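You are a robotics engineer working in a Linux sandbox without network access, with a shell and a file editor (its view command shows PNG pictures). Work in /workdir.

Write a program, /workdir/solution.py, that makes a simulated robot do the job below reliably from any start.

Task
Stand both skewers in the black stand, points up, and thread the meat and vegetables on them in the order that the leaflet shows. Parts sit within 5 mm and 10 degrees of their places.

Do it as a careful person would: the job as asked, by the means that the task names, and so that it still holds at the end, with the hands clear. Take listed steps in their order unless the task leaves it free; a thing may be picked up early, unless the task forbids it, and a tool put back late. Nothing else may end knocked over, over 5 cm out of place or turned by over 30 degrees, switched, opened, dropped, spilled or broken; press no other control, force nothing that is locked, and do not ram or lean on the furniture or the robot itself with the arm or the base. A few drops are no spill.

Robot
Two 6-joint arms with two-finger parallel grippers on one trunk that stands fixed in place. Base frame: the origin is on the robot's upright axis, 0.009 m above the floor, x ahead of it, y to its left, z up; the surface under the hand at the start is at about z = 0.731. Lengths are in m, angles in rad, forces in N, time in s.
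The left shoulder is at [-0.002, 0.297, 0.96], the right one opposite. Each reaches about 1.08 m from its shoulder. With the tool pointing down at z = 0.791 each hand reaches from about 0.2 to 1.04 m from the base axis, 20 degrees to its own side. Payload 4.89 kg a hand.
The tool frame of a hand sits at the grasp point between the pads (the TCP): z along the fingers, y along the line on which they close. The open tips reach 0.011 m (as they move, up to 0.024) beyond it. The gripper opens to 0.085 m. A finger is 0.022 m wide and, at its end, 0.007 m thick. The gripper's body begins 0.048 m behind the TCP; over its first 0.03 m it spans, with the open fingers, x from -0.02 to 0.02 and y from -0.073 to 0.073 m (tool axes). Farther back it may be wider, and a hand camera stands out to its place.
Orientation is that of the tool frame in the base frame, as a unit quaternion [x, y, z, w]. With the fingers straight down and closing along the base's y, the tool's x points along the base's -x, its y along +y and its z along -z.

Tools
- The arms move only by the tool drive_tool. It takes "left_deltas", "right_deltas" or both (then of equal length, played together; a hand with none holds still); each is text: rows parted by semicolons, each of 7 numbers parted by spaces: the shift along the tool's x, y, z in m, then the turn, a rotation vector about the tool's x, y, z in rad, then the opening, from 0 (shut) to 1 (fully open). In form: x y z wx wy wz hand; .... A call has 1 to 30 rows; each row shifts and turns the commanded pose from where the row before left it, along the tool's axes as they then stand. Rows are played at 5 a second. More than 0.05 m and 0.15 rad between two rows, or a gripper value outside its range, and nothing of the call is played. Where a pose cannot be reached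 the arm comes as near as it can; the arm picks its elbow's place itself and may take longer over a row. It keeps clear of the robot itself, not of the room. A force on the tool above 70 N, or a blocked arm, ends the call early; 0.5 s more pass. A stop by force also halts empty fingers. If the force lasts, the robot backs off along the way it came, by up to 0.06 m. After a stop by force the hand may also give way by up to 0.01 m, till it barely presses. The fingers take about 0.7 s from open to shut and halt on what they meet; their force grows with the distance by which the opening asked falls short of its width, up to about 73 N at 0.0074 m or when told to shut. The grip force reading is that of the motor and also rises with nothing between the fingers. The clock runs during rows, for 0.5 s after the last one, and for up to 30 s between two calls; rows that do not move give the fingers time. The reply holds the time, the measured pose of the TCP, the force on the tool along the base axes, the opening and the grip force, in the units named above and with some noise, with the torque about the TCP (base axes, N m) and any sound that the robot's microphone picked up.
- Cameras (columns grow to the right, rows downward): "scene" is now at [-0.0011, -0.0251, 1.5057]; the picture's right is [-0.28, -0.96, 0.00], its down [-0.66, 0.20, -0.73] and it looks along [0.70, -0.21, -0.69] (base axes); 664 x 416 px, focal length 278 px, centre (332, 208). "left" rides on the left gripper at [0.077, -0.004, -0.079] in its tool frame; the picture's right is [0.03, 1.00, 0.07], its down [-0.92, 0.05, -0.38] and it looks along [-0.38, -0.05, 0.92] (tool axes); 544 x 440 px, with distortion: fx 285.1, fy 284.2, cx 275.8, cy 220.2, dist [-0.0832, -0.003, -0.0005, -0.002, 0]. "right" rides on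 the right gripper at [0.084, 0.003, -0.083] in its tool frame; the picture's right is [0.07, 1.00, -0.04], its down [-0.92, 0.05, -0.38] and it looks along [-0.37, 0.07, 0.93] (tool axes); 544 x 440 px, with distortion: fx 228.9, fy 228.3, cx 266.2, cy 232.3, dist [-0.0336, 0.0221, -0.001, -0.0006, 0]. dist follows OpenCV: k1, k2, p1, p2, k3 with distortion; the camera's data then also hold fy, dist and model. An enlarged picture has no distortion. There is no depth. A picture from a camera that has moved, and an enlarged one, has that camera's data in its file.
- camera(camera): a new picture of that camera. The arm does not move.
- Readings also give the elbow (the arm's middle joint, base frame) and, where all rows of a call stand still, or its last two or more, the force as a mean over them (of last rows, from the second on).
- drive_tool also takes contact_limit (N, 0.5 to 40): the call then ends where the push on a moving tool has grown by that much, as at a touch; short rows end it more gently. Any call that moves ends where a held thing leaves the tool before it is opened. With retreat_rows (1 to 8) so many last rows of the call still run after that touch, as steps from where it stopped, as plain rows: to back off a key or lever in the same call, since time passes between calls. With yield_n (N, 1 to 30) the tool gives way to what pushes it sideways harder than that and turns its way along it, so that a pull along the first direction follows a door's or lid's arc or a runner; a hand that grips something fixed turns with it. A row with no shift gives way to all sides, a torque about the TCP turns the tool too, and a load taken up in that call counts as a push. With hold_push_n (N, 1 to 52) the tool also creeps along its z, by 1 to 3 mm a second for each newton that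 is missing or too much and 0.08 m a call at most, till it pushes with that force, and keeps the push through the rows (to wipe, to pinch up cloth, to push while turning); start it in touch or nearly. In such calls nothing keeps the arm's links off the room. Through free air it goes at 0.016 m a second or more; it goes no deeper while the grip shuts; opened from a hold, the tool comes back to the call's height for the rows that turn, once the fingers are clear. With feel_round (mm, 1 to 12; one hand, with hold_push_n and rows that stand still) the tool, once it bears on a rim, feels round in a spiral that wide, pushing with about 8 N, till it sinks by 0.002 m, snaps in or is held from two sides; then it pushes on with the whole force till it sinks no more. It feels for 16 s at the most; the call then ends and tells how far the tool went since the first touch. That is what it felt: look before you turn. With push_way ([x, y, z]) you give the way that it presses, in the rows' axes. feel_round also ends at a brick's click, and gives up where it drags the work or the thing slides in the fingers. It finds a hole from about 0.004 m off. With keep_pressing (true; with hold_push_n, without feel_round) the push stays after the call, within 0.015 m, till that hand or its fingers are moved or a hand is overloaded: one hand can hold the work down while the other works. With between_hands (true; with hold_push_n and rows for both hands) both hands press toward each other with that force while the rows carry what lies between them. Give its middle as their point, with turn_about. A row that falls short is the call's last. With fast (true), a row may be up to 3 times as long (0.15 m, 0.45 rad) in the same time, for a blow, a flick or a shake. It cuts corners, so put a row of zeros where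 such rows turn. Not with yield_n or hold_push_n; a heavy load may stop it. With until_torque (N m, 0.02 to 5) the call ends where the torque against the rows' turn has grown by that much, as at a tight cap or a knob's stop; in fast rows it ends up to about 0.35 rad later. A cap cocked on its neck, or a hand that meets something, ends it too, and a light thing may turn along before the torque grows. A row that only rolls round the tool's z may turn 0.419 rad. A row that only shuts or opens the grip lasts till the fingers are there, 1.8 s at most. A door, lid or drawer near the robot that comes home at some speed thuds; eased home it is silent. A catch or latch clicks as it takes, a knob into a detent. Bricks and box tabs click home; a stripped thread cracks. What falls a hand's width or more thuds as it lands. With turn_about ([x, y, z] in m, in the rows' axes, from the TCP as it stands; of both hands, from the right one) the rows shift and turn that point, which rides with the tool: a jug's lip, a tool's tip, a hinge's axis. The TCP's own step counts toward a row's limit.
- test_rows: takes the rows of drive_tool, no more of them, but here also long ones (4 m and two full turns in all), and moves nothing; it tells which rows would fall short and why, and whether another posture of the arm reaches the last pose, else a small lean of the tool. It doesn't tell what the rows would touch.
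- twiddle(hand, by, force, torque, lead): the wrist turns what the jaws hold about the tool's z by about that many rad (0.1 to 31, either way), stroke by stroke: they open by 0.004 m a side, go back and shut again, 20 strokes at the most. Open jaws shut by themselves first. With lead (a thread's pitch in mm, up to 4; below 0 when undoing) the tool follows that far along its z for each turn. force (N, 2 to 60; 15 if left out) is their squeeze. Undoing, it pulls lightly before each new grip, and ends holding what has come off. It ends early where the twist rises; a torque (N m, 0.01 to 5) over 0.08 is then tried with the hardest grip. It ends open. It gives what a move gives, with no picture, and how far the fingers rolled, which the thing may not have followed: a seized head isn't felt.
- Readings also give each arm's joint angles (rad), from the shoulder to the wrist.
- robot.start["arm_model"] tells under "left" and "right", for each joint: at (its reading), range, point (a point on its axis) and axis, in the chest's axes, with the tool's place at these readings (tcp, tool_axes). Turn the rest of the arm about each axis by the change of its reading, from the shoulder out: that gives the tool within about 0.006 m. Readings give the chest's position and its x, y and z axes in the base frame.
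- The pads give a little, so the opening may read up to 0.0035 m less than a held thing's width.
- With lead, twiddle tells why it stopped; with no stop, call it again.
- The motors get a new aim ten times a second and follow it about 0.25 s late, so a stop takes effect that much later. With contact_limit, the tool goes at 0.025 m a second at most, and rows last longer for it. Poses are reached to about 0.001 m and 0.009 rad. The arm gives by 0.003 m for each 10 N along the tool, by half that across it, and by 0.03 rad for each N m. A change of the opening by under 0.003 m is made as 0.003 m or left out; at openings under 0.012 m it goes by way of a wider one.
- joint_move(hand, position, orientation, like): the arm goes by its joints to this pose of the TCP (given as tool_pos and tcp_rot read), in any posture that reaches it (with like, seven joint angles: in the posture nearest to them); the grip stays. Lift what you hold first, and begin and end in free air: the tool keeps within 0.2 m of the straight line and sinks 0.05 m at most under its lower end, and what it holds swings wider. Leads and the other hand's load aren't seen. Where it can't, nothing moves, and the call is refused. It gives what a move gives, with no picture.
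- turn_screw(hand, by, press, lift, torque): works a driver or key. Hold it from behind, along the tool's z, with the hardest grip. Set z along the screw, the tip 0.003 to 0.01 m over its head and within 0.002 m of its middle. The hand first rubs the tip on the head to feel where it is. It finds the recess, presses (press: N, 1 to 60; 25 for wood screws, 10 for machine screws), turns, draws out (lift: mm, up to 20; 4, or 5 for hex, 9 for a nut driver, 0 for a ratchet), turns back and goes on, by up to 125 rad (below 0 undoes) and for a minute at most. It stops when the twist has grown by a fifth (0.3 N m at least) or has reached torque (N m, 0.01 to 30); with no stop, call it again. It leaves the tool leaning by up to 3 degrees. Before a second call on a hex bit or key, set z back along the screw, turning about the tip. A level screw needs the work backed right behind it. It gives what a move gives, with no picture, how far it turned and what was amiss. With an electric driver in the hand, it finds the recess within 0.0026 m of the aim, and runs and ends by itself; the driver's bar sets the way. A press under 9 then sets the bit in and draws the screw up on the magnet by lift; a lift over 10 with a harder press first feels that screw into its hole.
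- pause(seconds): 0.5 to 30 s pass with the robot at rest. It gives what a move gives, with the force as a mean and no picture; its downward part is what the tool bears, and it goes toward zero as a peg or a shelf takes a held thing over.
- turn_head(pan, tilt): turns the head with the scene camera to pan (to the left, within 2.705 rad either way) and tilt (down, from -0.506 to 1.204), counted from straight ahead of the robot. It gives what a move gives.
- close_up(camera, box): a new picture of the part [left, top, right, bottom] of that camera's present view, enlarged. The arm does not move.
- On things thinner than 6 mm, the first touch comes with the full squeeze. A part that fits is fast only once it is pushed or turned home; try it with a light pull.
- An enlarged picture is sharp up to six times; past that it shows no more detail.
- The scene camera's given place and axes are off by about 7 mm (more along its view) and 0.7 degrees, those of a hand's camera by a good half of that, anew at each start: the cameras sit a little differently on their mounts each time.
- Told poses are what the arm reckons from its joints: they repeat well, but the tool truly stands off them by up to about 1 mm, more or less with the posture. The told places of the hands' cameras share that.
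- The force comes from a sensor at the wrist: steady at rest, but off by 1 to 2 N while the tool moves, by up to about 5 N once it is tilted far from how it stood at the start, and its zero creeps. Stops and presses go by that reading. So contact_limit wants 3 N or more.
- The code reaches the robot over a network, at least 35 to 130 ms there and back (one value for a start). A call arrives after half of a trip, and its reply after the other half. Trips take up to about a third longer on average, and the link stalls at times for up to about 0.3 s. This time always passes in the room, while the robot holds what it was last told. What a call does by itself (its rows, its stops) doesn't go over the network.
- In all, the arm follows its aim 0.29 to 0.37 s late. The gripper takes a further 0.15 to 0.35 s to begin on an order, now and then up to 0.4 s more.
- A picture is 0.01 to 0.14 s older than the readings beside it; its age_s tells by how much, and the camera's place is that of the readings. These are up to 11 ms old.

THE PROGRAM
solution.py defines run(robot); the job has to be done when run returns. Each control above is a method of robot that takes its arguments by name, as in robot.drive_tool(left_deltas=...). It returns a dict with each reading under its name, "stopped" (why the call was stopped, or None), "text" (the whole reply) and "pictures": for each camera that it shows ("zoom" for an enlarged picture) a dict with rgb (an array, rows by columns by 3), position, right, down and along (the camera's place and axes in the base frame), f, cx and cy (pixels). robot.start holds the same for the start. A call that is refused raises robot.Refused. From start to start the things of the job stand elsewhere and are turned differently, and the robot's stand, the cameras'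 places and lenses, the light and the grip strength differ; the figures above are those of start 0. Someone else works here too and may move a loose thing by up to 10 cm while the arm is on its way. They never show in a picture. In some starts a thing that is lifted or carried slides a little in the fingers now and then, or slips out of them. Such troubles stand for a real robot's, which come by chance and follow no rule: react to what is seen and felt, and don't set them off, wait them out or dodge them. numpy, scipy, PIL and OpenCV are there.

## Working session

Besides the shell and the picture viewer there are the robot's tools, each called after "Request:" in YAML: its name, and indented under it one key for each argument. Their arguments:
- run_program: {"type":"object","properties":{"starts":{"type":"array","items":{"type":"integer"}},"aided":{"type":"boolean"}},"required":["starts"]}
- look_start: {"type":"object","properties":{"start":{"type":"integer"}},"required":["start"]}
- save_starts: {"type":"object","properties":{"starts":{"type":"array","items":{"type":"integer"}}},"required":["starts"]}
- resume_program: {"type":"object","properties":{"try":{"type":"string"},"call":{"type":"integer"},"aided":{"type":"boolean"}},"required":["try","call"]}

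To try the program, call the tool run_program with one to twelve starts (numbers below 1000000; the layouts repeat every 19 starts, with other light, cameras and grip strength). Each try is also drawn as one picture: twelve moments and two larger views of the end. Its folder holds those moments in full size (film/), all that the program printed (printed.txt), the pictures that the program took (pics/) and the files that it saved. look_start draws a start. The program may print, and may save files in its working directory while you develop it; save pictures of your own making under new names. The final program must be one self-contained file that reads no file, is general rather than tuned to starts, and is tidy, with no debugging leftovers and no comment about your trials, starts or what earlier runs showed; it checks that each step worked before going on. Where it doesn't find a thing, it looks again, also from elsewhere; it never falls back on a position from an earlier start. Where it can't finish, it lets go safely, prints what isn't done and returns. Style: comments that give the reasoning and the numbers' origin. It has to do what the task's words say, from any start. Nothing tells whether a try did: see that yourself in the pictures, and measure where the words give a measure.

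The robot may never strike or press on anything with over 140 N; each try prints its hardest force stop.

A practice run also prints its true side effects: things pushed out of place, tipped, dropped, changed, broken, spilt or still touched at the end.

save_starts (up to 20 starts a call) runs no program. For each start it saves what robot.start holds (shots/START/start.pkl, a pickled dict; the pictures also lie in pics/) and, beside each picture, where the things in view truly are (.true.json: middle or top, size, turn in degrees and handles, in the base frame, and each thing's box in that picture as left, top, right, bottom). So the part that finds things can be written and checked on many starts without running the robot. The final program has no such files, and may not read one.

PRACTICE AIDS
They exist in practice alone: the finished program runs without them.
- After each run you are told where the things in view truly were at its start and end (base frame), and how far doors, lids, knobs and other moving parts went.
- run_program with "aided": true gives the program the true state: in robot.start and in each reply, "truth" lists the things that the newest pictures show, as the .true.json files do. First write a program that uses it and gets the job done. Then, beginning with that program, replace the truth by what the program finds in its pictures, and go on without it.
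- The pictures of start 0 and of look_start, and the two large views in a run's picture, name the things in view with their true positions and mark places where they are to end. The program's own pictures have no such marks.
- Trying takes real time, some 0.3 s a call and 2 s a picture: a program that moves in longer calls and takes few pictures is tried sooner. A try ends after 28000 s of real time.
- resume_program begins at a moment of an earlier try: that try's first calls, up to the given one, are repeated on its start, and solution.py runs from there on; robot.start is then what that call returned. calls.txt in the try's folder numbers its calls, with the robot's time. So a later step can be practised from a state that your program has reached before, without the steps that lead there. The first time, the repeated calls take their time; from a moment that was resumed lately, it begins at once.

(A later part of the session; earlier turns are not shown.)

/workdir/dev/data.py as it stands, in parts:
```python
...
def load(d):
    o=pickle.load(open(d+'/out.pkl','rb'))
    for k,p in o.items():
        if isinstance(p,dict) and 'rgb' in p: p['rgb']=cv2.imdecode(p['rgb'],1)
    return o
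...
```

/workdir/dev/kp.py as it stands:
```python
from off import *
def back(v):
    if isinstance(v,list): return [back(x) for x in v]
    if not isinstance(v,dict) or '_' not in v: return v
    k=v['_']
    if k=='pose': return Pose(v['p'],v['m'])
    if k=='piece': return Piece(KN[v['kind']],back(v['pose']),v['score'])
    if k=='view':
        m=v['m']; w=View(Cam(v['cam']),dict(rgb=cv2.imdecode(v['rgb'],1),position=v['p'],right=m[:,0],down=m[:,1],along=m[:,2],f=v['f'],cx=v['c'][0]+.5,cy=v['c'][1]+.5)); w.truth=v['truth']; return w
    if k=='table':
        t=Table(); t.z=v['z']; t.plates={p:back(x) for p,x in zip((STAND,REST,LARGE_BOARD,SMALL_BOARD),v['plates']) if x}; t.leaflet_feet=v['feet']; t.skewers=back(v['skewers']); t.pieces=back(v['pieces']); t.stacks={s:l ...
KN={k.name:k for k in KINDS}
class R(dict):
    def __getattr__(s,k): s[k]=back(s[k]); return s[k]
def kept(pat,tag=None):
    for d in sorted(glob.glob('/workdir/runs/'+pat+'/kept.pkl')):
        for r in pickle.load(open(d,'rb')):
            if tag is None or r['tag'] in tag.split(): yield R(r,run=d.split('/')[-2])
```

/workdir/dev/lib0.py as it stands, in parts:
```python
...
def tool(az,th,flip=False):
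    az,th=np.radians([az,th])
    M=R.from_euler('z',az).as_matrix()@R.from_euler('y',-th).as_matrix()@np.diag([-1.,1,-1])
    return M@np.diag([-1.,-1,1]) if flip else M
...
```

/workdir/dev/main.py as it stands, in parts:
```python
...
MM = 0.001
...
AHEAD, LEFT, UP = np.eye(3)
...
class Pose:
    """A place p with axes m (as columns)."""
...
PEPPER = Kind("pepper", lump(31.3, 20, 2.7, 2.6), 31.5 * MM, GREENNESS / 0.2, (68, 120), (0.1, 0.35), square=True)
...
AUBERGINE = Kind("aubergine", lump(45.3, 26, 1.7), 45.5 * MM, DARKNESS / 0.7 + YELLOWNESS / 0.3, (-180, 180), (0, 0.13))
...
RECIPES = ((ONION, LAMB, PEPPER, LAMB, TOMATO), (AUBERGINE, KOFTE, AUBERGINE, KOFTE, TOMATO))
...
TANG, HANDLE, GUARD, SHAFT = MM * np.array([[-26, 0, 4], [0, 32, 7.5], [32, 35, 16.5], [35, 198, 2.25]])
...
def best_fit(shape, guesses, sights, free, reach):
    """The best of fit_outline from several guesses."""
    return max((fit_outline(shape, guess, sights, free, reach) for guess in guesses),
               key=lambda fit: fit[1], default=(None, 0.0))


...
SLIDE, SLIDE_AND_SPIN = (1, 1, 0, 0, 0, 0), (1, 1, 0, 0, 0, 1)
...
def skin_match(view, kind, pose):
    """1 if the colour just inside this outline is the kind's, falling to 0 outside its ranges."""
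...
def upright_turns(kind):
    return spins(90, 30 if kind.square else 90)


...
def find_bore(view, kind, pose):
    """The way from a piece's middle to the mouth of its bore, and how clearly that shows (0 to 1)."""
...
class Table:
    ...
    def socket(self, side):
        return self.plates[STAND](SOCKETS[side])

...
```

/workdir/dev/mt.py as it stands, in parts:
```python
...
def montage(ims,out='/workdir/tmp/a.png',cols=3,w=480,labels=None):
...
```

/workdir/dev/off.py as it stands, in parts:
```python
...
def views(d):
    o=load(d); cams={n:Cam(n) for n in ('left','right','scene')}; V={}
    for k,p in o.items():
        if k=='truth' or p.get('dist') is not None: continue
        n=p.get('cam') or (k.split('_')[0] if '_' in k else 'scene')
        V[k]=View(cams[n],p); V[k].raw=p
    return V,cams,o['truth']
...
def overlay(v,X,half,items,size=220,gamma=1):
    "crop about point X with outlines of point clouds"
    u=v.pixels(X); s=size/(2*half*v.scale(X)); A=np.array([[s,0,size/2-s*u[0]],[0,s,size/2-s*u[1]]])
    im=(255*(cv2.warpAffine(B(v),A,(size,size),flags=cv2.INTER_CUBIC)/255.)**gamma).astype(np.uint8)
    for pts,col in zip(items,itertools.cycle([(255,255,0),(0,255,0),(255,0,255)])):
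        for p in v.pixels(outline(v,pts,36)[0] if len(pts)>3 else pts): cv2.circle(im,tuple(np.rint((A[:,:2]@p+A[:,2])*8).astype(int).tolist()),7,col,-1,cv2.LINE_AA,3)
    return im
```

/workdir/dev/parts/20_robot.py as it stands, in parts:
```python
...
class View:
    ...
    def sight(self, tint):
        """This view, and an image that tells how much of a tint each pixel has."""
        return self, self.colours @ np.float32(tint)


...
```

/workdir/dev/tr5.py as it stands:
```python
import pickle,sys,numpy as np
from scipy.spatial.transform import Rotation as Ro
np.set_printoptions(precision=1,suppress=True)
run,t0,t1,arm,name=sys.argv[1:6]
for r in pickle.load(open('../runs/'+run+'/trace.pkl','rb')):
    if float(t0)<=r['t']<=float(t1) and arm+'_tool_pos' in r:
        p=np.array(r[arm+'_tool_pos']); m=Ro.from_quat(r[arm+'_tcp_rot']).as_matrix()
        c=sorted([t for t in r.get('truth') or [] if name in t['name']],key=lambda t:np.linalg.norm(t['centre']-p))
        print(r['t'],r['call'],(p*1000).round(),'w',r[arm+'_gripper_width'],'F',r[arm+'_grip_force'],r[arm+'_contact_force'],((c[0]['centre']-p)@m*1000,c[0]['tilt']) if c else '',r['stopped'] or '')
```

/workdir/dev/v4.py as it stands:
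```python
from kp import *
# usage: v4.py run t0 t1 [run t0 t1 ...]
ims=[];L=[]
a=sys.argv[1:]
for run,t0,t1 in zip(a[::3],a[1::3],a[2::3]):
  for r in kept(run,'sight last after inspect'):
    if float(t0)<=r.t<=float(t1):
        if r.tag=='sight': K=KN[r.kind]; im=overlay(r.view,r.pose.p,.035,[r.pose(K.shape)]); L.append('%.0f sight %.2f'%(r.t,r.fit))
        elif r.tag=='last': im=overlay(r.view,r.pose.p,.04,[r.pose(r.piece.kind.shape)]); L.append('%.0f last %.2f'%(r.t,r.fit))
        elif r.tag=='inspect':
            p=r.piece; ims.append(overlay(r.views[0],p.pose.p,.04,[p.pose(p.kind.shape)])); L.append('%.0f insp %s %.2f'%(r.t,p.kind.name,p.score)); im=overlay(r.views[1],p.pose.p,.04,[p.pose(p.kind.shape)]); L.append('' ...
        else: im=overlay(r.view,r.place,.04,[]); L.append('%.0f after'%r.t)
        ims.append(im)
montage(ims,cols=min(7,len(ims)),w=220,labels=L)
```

View /workdir/tmp/a.png

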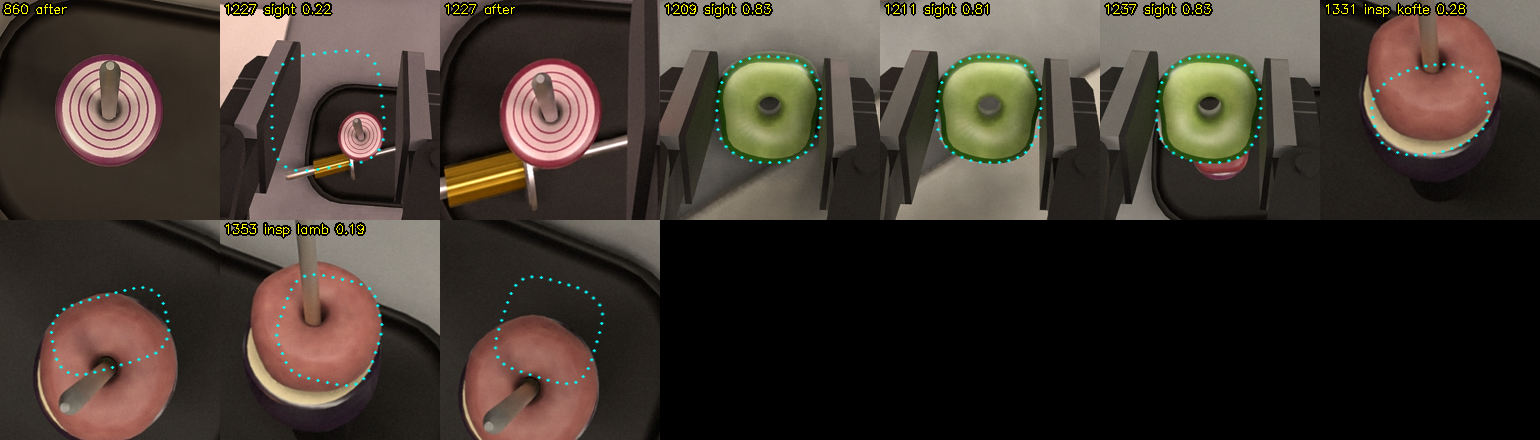

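```bash
cd /workdir/dev; cat > k1.py <<'E'
from kp import *
import os,collections
if not os.path.exists('stacks.pkl'):
    L=[]
    for d in sorted(glob.glob('/workdir/runs/03[569]*/kept.pkl')+glob.glob('/workdir/runs/040*/kept.pkl')):
        if '040_start407' in d or '040_start408' in d: continue
        for r in pickle.load(open(d,'rb')):
            if r['tag']=='survey' and r['table']['stacks']: L.append(dict(run=d.split('/')[-2],t=r['t'],table=r['table'],stack=r['stack']))
    pickle.dump(L,open('stacks.pkl','wb'))
S=[R(r) for r in pickle.load(open('stacks.pkl','rb'))]
def score(view,T,side,i):
    kind=RECIPES[side][i]
    place=T.socket(side)+UP*(GUARD[1]+sum(k.height for k in RECIPES[side][:i])+kind.height/2)
    pose,fit=best_fit(kind.shape,[Pose(place,t) for t in upright_turns(kind)],[view.sight(kind.tint)],SLIDE_AND_SPIN,2*MM)
    return fit,skin_match(view,kind,pose),np.linalg.norm(pose.p-place)/MM,pose
if __name__=='__main__':
    E=collections.defaultdict(list)
    for j,r in enumerate(S):
        T=r.table
        for side,st in T.stacks.items():
            for i in (len(st)-1,len(st)):
                if 0<=i<5:
                    f,s,d,p=score(r.stack,T,side,i); E[side,i,i<len(st)].append((f*s,f,s,d,j))
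        r['stack']=None
    for k in sorted(E): v=np.array(E[k]); print(k,RECIPES[k[0]][k[1]].name,len(v),*np.percentile(v[:,:4],[0,3,50,97,100],axis=0).T)
    pickle.dump(dict(E),open('k1.out','wb'))
E
time python k1.py
```

```text
(0, 0, False) onion 102 [0.   0.   0.   0.06 0.08] [0.   0.   0.05 0.13 0.16] [0.   0.   0.   0.76 0.79] [0.   0.14 1.68 4.75 6.48]
(0, 0, True) onion 88 [0.28 0.39 0.89 0.93 0.94] [0.77 0.82 0.9  0.93 0.94] [0.32 0.48 1.   1.   1.  ] [0.08 0.56 1.55 2.28 2.62]
(0, 1, False) lamb 88 [0.   0.   0.   0.12 0.21] [0.12 0.13 0.21 0.31 0.36] [0.   0.   0.   0.45 1.  ] [ 1.05  2.1   6.49 16.79 19.21]
(0, 1, True) lamb 88 [0.48 0.56 0.8  0.85 0.87] [0.48 0.56 0.8  0.85 0.87] [0.99 1.   1.   1.   1.  ] [0.11 0.29 1.36 2.3  3.31]
(0, 2, False) pepper 88 [0. 0. 0. 0. 0.] [0.   0.   0.01 0.12 0.17] [0.   0.   0.   0.01 0.06] [0.   0.   2.79 9.31 9.47]
(0, 2, True) pepper 107 [0.81 0.81 0.85 0.91 0.92] [0.81 0.81 0.85 0.91 0.92] [1. 1. 1. 1. 1.] [0.12 0.24 1.09 2.4  2.75]
(0, 3, False) lamb 107 [0. 0. 0. 0. 0.] [0.19 0.22 0.25 0.3  0.31] [0. 0. 0. 0. 0.] [0.42 0.45 1.52 3.2  3.52]
(0, 3, True) lamb 94 [0.64 0.66 0.74 0.8  0.81] [0.64 0.67 0.74 0.8  0.81] [0.96 1.   1.   1.   1.  ] [0.04 0.17 0.89 1.97 2.45]
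(0, 4, False) tomato 94 [0.   0.   0.   0.01 0.04] [0.03 0.03 0.07 0.12 0.14] [0.   0.   0.   0.09 0.46] [ 0.2   0.59  4.88 10.54 10.89]
(0, 4, True) tomato 58 [0.68 0.73 0.82 0.9  0.92] [0.68 0.73 0.82 0.9  0.92] [1. 1. 1. 1. 1.] [0.17 0.24 1.18 2.58 2.9 ]
(1, 0, False) aubergine 83 [0.02 0.05 0.09 0.17 0.23] [0.02 0.05 0.09 0.17 0.23] [1. 1. 1. 1. 1.] [0.25 2.73 4.26 7.39 9.06]
(1, 0, True) aubergine 84 [0.62 0.64 0.73 0.78 0.79] [0.62 0.64 0.73 0.78 0.79] [1. 1. 1. 1. 1.] [0.09 0.48 1.73 2.7  2.8 ]
(1, 1, False) kofte 84 [0.   0.   0.   0.   0.01] [0.04 0.1  0.39 0.43 0.44] [0.   0.   0.   0.   0.03] [ 1.37  3.37  5.8   8.73 10.43]
(1, 1, True) kofte 104 [0.64 0.65 0.8  0.89 0.9 ] [0.64 0.65 0.8  0.89 0.9 ] [0.91 1.   1.   1.   1.  ] [0.23 0.38 1.3  2.49 2.53]
(1, 2, False) aubergine 104 [0.   0.   0.04 0.12 0.15] [0.04 0.05 0.1  0.17 0.17] [0.01 0.01 0.45 1.   1.  ] [0.36 0.75 4.04 8.88 9.85]
(1, 2, True) aubergine 91 [0.44 0.46 0.58 0.66 0.67] [0.44 0.46 0.58 0.66 0.67] [1. 1. 1. 1. 1.] [0.42 0.61 1.67 3.15 3.28]
(1, 3, False) kofte 91 [0.   0.   0.   0.01 0.06] [0.03 0.04 0.34 0.5  0.53] [0.   0.   0.   0.05 0.65] [2.32 2.93 5.41 8.33 9.85]
(1, 3, True) kofte 97 [0.43 0.45 0.71 0.84 0.88] [0.43 0.46 0.71 0.84 0.88] [0.89 1.   1.   1.   1.  ] [0.26 0.45 1.21 2.93 3.22]
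(1, 4, False) tomato 97 [0.   0.   0.   0.12 0.13] [0.   0.   0.03 0.32 0.36] [0. 0. 0. 1. 1.] [0.   0.   2.04 6.7  6.87]
real	0m18.039s
user	0m16.299s
sys	0m1.852s
```

```bash
cd /workdir/dev; awk '$1>1000 && $1<1212' ../runs/040_start410/log.txt | grep -v -e feel -e plane -e 'stand by' | cut -c1-150 | tail -28; python tr5.py 040_start410 1208 1242 right pepper; python v4.py 040*410 1040 1130; python - <<'E'
from kp import *
for r in kept('040*410','inspect sight'):
    if 1040<r.t<1240:
        if r.tag=='inspect': print(r.piece.pose.p,r.piece.pose.axis,[t for t in r.views[1].truth if 'pepper' in t['name']])
        else: print(r.tool.m,r.grip.p*1000,r.grip.axis,find_bore(r.view,PEPPER,r.pose))
E
```

```text
1065.6 in hand [-0.001  0.279 -0.037] 0.213 1.3 | err [-0.3 -0.2 -0.8] tilt 2
1075.4 seated [ 0.2  1.5 -0.7] [-1.   0.4  2.3] 1.5 
1080.6 on seat 0.754 1 | err [ 1.3 -0.4 -1. ] tilt 0
1095.6 inspect pepper 0.679 pepper 0.828 [-0.33   0.055  0.943] | err [-0.1  0.5  0.4] tilt 23
1103.3 last look right 11.9 149 0.803 [ 0.449 -1.223  0.   ] | err [ 0.4 -0.7 -0.9] tilt 23
1111.3   pinch 1.3 1.6 0.1 
1115.7   pinch 1.18 1.6 0.05 
1120.4   pinch 1.06 1 0 
1125.2   pinch 0.94 1 0 
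1129.8   pinch 0.82 1 0.05 
1134.5   pinch 0.7 1 0.1 
1139.1   pinch 0.58 1 0.1 
1143.8   pinch 0.46 0.4 0.05 
1148.6   pinch 0.34 0.4 0.05 
1153.2   pinch 0.22 0.4 0.1 
1161.1   pinch 0.1 0.1 0.66 
1169.5   pinch 0.1 0.1 0.5 
1174.3   pinch 0.1 0.1 0 
1182.2   pinch -0.02 0.1 0.26 
1187.0   pinch -0.14 0.1 0.05 
1191.6   pinch -0.26 0.1 0.1 
1196.1   pinch -0.38 0.1 0.1 
1200.9   pinch -0.5 0.1 0 
1208.9   pinch -0.62 -0.2 2.34 
1208.9 pinched -0.62 -0.2 2.34 0.3 
1208.9   sight 0.832 [-0.1 -0.5 -6.5] 
1211.1   sight 0.815 [ 0.  -0.8 -6.6] 
1211.1 in hand [ 0.162  0.    -0.02 ] 0.532 1.9 | err [ 0.4 -0.5  3.1] tilt 0
1208.9 pause [ 745. -282.  779.] w 0.0313 F 1.9 [-1.3, 1.9, 1.2] (array([-9.9,  0.2, 23.5]), 0) 
1211.1 drive_tool [ 745. -282.  819.] w 0.0313 F 1.9 [-1.2, 2.1, 1.2] (array([-10. ,   0.1,  23.4]), 0) 
1214.7 drive_tool [ 745. -283. 1083.] w 0.0313 F 2.7 [-1.0, 2.2, 0.5] (array([-9.4,  0.5, 23.2]), 0) 
1221.5 drive_tool [ 714. -171. 1083.] w 0.0313 F 2.3 [-0.4, 1.9, 0.3] (array([-10.7,   0. ,  23.8]), 35) 
1228.2 drive_tool [ 684.  -58. 1083.] w 0.0313 F 2.2 [0.0, 0.9, -1.6] (array([-10.1,  -0.5,  23.8]), 19) 
1230.3 drive_tool [ 677.  -32. 1084.] w 0.0313 F 2.5 [-0.4, 0.6, -1.9] (array([-9.5, -0.4, 23.6]), 20) 
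1231.2 drive_tool [ 677.  -32. 1083.] w 0.0313 F 1.7 [0.3, 0.8, -1.9] (array([-9.3, -0.7, 23.4]), 19) 
1234.6 drive_tool [ 849.   50. 1084.] w 0.0313 F 2.7 [-1.0, 1.5, -1.7] (array([-9.5, -0.9, 23.3]), 19) 
1236.9 drive_tool [ 849.   50. 1028.] w 0.0313 F 1.9 [0.1, 1.3, -1.7] (array([-9.5, -0.1, 23.5]), 19) 
1238.3 drive_tool [ 848.   50. 1014.] w 0.0313 F 2.7 [-0.7, 1.2, -1.7] (array([-9.8, -0.6, 24.2]), 19) 
1239.8 drive_tool [ 848.   50. 1012.] w 0.0313 F 1.8 [-0.6, 1.1, -1.1] (array([-9.9, -0.5, 23.3]), 19) stopped in row 5 (right hand): the force on the tool changed by as much as was asked; the commanded pose now lies on the row's line, as far along as the tool got
1241.3 drive_tool [ 848.   49. 1083.] w 0.0313 F 1.7 [-0.8, 0.9, -2.1] (array([-9.7, -0.9, 24.2]), 19) 
[[ 0.65  0.17  0.74]
 [ 0.12 -0.98  0.13]
 [ 0.75  0.   -0.66]] [-2.85  0.   15.84] [ 0.75 -0.   -0.66] (array([0.02, 0.03, 1.  ]), 0.77760249376297)
[[ 0.65  0.17  0.74]
 [ 0.11 -0.98  0.14]
 [ 0.75 -0.01 -0.66]] [-2.69  0.   15.99] [ 0.75 -0.   -0.66] (array([0.04, 0.03, 1.  ]), 0.7546205520629883)
[ 0.74 -0.28  0.76] [-0.33  0.05  0.94] [{'name': 'green pepper chunk', 'centre': [0.743, -0.279, 0.758], 'size': [0.032, 0.032, 0.02], 'yaw': 65.0, 'tilt': 23, 'foot_top_z': [0.741, 0.775]}]
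[[-0.82  0.38 -0.43]
 [ 0.29  0.92  0.26]
 [ 0.5   0.09 -0.86]] [-8.87  0.   20.53] [ 0.75  0.   -0.66] (array([-0.24,  0.04,  0.97]), 0.7576223015785217)
[[-0.82  0.38 -0.43]
 [ 0.29  0.92  0.26]
 [ 0.5   0.09 -0.86]] [-8.87  0.   20.53] [ 0.75  0.   -0.66] (array([-0.23,  0.03,  0.97]), 0.7433434128761292)
[[ 0.65  0.18  0.74]
 [ 0.12 -0.98  0.13]
 [ 0.75  0.01 -0.66]] [-8.99  0.   20.42] [ 0.75  0.   -0.66] (array([-0.11, -0.01,  0.99]), 0.6441673040390015)
```

View /workdir/tmp/a.png

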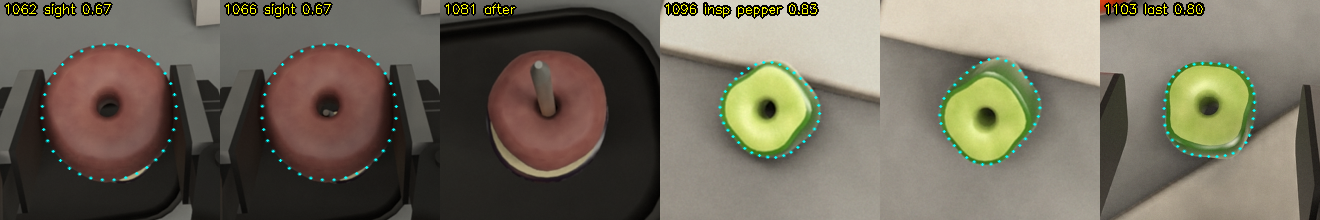

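```bash
cd /workdir/dev; awk '$1>1380 && $1<1620' ../runs/040_start412/log.txt | grep -v -e feel -e plane -e 'stand by' | cut -c1-150 | tail -28; python tr5.py 040_start412 1395 1413 right aubergine | cut -c1-150; python - <<'E'
from kp import *
ims=[];L=[]
for r in kept('040*412','survey inspect last'):
    if 1380<r.t<1415 or 1520<r.t<1615:
        if r.tag=='survey':
            T=r.table; ims.append(overlay(r.parts[1],np.array([.75,-.15,T.z]),.16,[pose(pl.shape) for pl,pose in T.plates.items()],size=380)); L.append('')
            print([(p.kind.name,p.pose.p,round(p.score,2)) for p in T.pieces if p.kind is AUBERGINE])
        elif r.tag=='last': ims.append(overlay(r.view,r.pose.p,.05,[r.pose(r.piece.kind.shape)],size=380)); L.append('last')
        else:
            for v in r.views: ims.append(overlay(v,r.piece.pose.p,.06,[r.piece.pose(r.piece.kind.shape)],size=380)); L.append('insp')
for r in kept('040*410','survey'):
    if 1313<r.t<1460:
        T=r.table; print(r.t,[(p.kind.name,p.pose.p,round(p.score,2)) for p in T.pieces if p.kind is AUBERGINE],[(t['centre'],t['tilt']) for t in r.wide.truth if 'auberg' in t['name']])
ims.append(overlay(r.parts[1],np.array([.75,-.15,T.z]),.2,[],size=380)); L.append('')
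montage(ims,cols=4,w=380,labels=L)
E
```

```text
1382.5   sight 0.24 [13.4  2.6 -6.8] 
1382.5 on seat 0.278 0.331 | err [ 2.   0.4 49.7] tilt 0
1382.5 ! SETBACK thread_next (1) the aubergine has slipped from the fingers 
1401.8 inspect aubergine 0.774 aubergine 0.693 [ 0.012 -0.07   0.997] | err [-0.6  0.4 -1.1] tilt 0
1407.8 last look right 2.96 75 0.754 [-0.505 -0.616  0.   ] | err [-1.1 -0.2 -0.3] tilt 0
1412.4 ! SETBACK thread_next (1) the fingers met something beside the aubergine 
1507.4 inspect aubergine 0.767 aubergine 0.72 [ 0.016 -0.062  0.998] | err [-0.6  0.1 -0.1] tilt 0
1513.7 last look right 2.96 75 0.761 [-0.529 -0.285  0.   ] | err [-1.1 -0.2 -0.3] tilt 0
1518.1 ! SETBACK thread_next (1) the fingers met something beside the aubergine 
1611.3 inspect aubergine 0.505 aubergine 0.392 [-0.107  0.994  0.   ] | err [   5.4 -575.   -16.4] tilt 0
1611.3 ! SETBACK thread_next (1) no aubergine is where one seemed to be 
1396.3 joint_move [ 632. -257. 1076.] w 0.0529 F 0.0 [-0.6, -1.7, -1.5] (array([-143.7,   -3.5,  333.8]), 0) 
1398.6 drive_tool [ 632. -257. 1076.] w 0.0847 F 0.0 [-1.0, -1.2, -1.3] (array([-141.5,   -1.5,  334.7]), 0) 
1400.1 joint_move [ 772. -180. 1076.] w 0.0847 F 0.0 [-1.2, -0.8, -0.9] (array([-125.9,   10.3,  245.1]), 0) 
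1401.8 drive_tool [ 772. -180. 1076.] w 0.0847 F 0.0 [-1.0, -0.8, -0.8] (array([-126.2,   10.1,  245.1]), 0) 
1405.6 joint_move [ 767. -188. 1076.] w 0.0847 F 0.0 [-0.5, -0.6, -2.3] (array([-146.5,   85.3,  221.7]), 0) 
1407.8 drive_tool [ 768. -188.  811.] w 0.0599 F 0.2 [-1.2, -1.2, -0.7] (array([-41.3,   0.2,  47.7]), 0) 
1408.8 drive_tool [ 766. -188.  801.] w 0.0599 F 0.1 [-0.6, -1.1, -1.3] (array([-33.1,   1.3,  41.6]), 0) 
1412.4 drive_tool [ 766. -189.  764.] w 0.0599 F 0.2 [-1.8, -1.5, -1.6] (array([-4.4,  1.1, 18.4]), 0) stopped in row 14 (right hand): the force on th
[('aubergine', array([ 1.08, -0.34,  0.76]), np.float64(0.48)), ('aubergine', array([ 0.88, -0.17,  0.77]), np.float64(0.33)), ('aubergine', array([ 0.77, -0.18,  0.75]), np.float64(0.77))]
[('aubergine', array([ 0.88, -0.17,  0.77]), np.float64(0.33)), ('aubergine', array([ 0.77, -0.18,  0.75]), np.float64(0.77)), ('aubergine', array([ 0.76, -0.18,  0.76]), np.float64(0.49)), ('aubergine', array([ 0.65, -0.99,  0.75]), np.float64(0.25)), ('aubergine', array([ 0.68, -0.76,  0.76]), np.float64(0.43)), ('aubergine', array([ 0.78, -0.76,  0.76]), np.float64(0.5)), ('aubergine', array([ 0.89, -0.41,  0.76]), np.float64(0.27)), ('aubergine', array([ 0.88, -0.41,  0.77]), np.float64(0.33)), ('aubergine', array([ 0.89, -0.41,  0.77]), np.float64(0.33)), ('aubergine', array([ 0.77, -0.18,  0.75]), np.float64(0.65)), ('aubergine', array([ 0.75, -0.59,  0.75]), np.float64(0.25)), ('aubergine', array([ 1.08, -0.34,  0.76]), np.float64(0.35)), ('aubergine', array([ 0.75, -0.58,  0.76]), np.float64(0.33)), ('aubergine', array([ 1.08, -0.34,  0.76]), np.float64(0.39)), ('aubergine', array([ 0.77, -0.18,  0.75]), np.float64(0.73)), ('aubergine', array([ 0.77, -0.18,  0.76]), np.float64(0.28)), ('aubergine', array([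 1.04, -0.14,  0.76]), np.float64(0.46)), ('aubergine', array([ 0.77, -0.18,  0.75]), np.float64(0.77)), ('aubergine', array([ 0.77, -0.18,  0.75]), np.float64(0.46)), ('aubergine', array([ 0.77, -0.18,  0.76]), np.float64(0.27)), ('aubergine', array([ 0.77, -0.18,  0.75]), np.float64(0.33)), ('aubergine', array([0.74, 0.19, 0.76]), np.float64(0.27)), ('aubergine', array([ 0.78, -0.17,  0.76]), np.float64(0.31)), ('aubergine', array([0.74, 0.19, 0.77]), np.float64(0.33)), ('aubergine', array([ 0.77, -0.18,  0.75]), np.float64(0.75)), ('aubergine', array([ 0.77, -0.17,  0.76]), np.float64(0.51)), ('aubergine', array([0.69, 0.25, 0.76]), np.float64(0.29)), ('aubergine', array([0.83, 0.22, 0.76]), np.float64(0.28)), ('aubergine', array([1.01, 0.35, 0.76]), np.float64(0.26))]
1316.6 [('aubergine', array([ 0.92, -0.05,  0.78]), np.float64(0.36))] [([0.947, -0.204, 0.762], 16), ([0.885, -0.054, 0.828], 0)]
1341.2 [('aubergine', array([ 0.92, -0.05,  0.78]), np.float64(0.36))] [([0.947, -0.204, 0.762], 16), ([0.885, -0.054, 0.828], 0)]
1429.7 [('aubergine', array([ 0.92, -0.05,  0.78]), np.float64(0.36)), ('aubergine', array([0.62, 0.04, 0.77]), np.float64(0.28)), ('aubergine', array([ 0.91, -0.2 ,  0.78]), np.float64(0.29)), ('aubergine', array([ 0.64, -0.72,  0.77]), np.float64(0.34)), ('aubergine', array([ 0.88, -0.42,  0.77]), np.float64(0.26)), ('aubergine', array([ 0.95, -0.2 ,  0.76]), np.float64(0.58)), ('aubergine', array([ 0.94, -0.21,  0.77]), np.float64(0.26)), ('aubergine', array([ 0.74, -0.56,  0.77]), np.float64(0.33)), ('aubergine', array([ 0.95, -0.2 ,  0.76]), np.float64(0.57)), ('aubergine', array([ 0.95, -0.2 ,  0.76]), np.float64(0.63)), ('aubergine', array([ 0.94, -0.2 ,  0.77]), np.float64(0.48)), ('aubergine', array([ 1.04, -0.16,  0.77]), np.float64(0.41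)), ('aubergine', array([ 0.95, -0.2 ,  0.76]), np.float64(0.46)), ('aubergine', array([ 1.04, -0.15,  0.77]), np.float64(0.37)), ('aubergine', array([ 0.94, -0.2 ,  0.77]), np.float64(0.36)), ('aubergine', array([ 0.92, -0.3 ,  0.78]), np.float64(0.38)), ('aubergine', array([ 0.94, -0.2 ,  0.77]), np.float64(0.31)), ('aubergine', array([ 0.72, -0.08,  0.77]), np.float64(0.31)), ('aubergine', array([0.7 , 0.04, 0.77]), np.float64(0.32)), ('aubergine', array([ 0.94, -0.2 ,  0.77]), np.float64(0.29)), ('aubergine', array([0.7 , 0.05, 0.77]), np.float64(0.35)), ('aubergine', array([0.64, 0.21, 0.77]), np.float64(0.33)), ('aubergine', array([0.68, 0.27, 0.77]), np.float64(0.37)), ('aubergine', array([0.84, 0.25, 0.78]), np.float64(0.38)), ('aubergine', array([1.02, 0.3 , 0.77]), np.float64(0.26)), ('aubergine', array([0.65, 0.36, 0.77]), np.float64(0.27))] [([0.947, -0.204, 0.762], 16), ([0.885, -0.054, 0.828], 0)]
```

View /workdir/tmp/a.png

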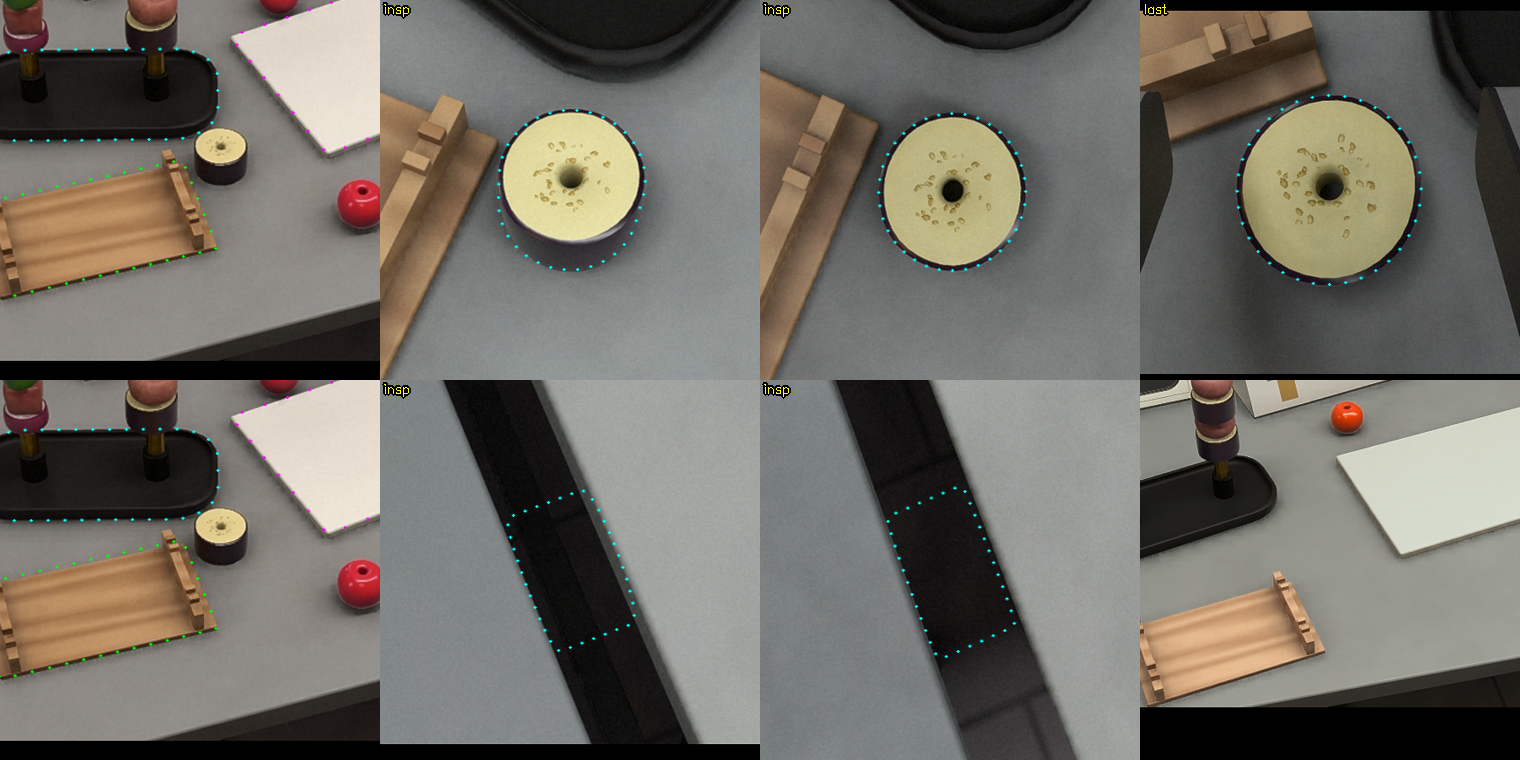

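```bash
cd /workdir && wc -l dev/parts/*.py
```

```text
   87 dev/parts/10_geometry.py
   72 dev/parts/15_things.py
  259 dev/parts/20_robot.py
   61 dev/parts/30_calib.py
  104 dev/parts/40_fit.py
  226 dev/parts/50_find.py
  169 dev/parts/60_table.py
  162 dev/parts/70_plan.py
  142 dev/parts/75_look.py
   64 dev/parts/78_held.py
  292 dev/parts/80_cook.py
 1638 total
```

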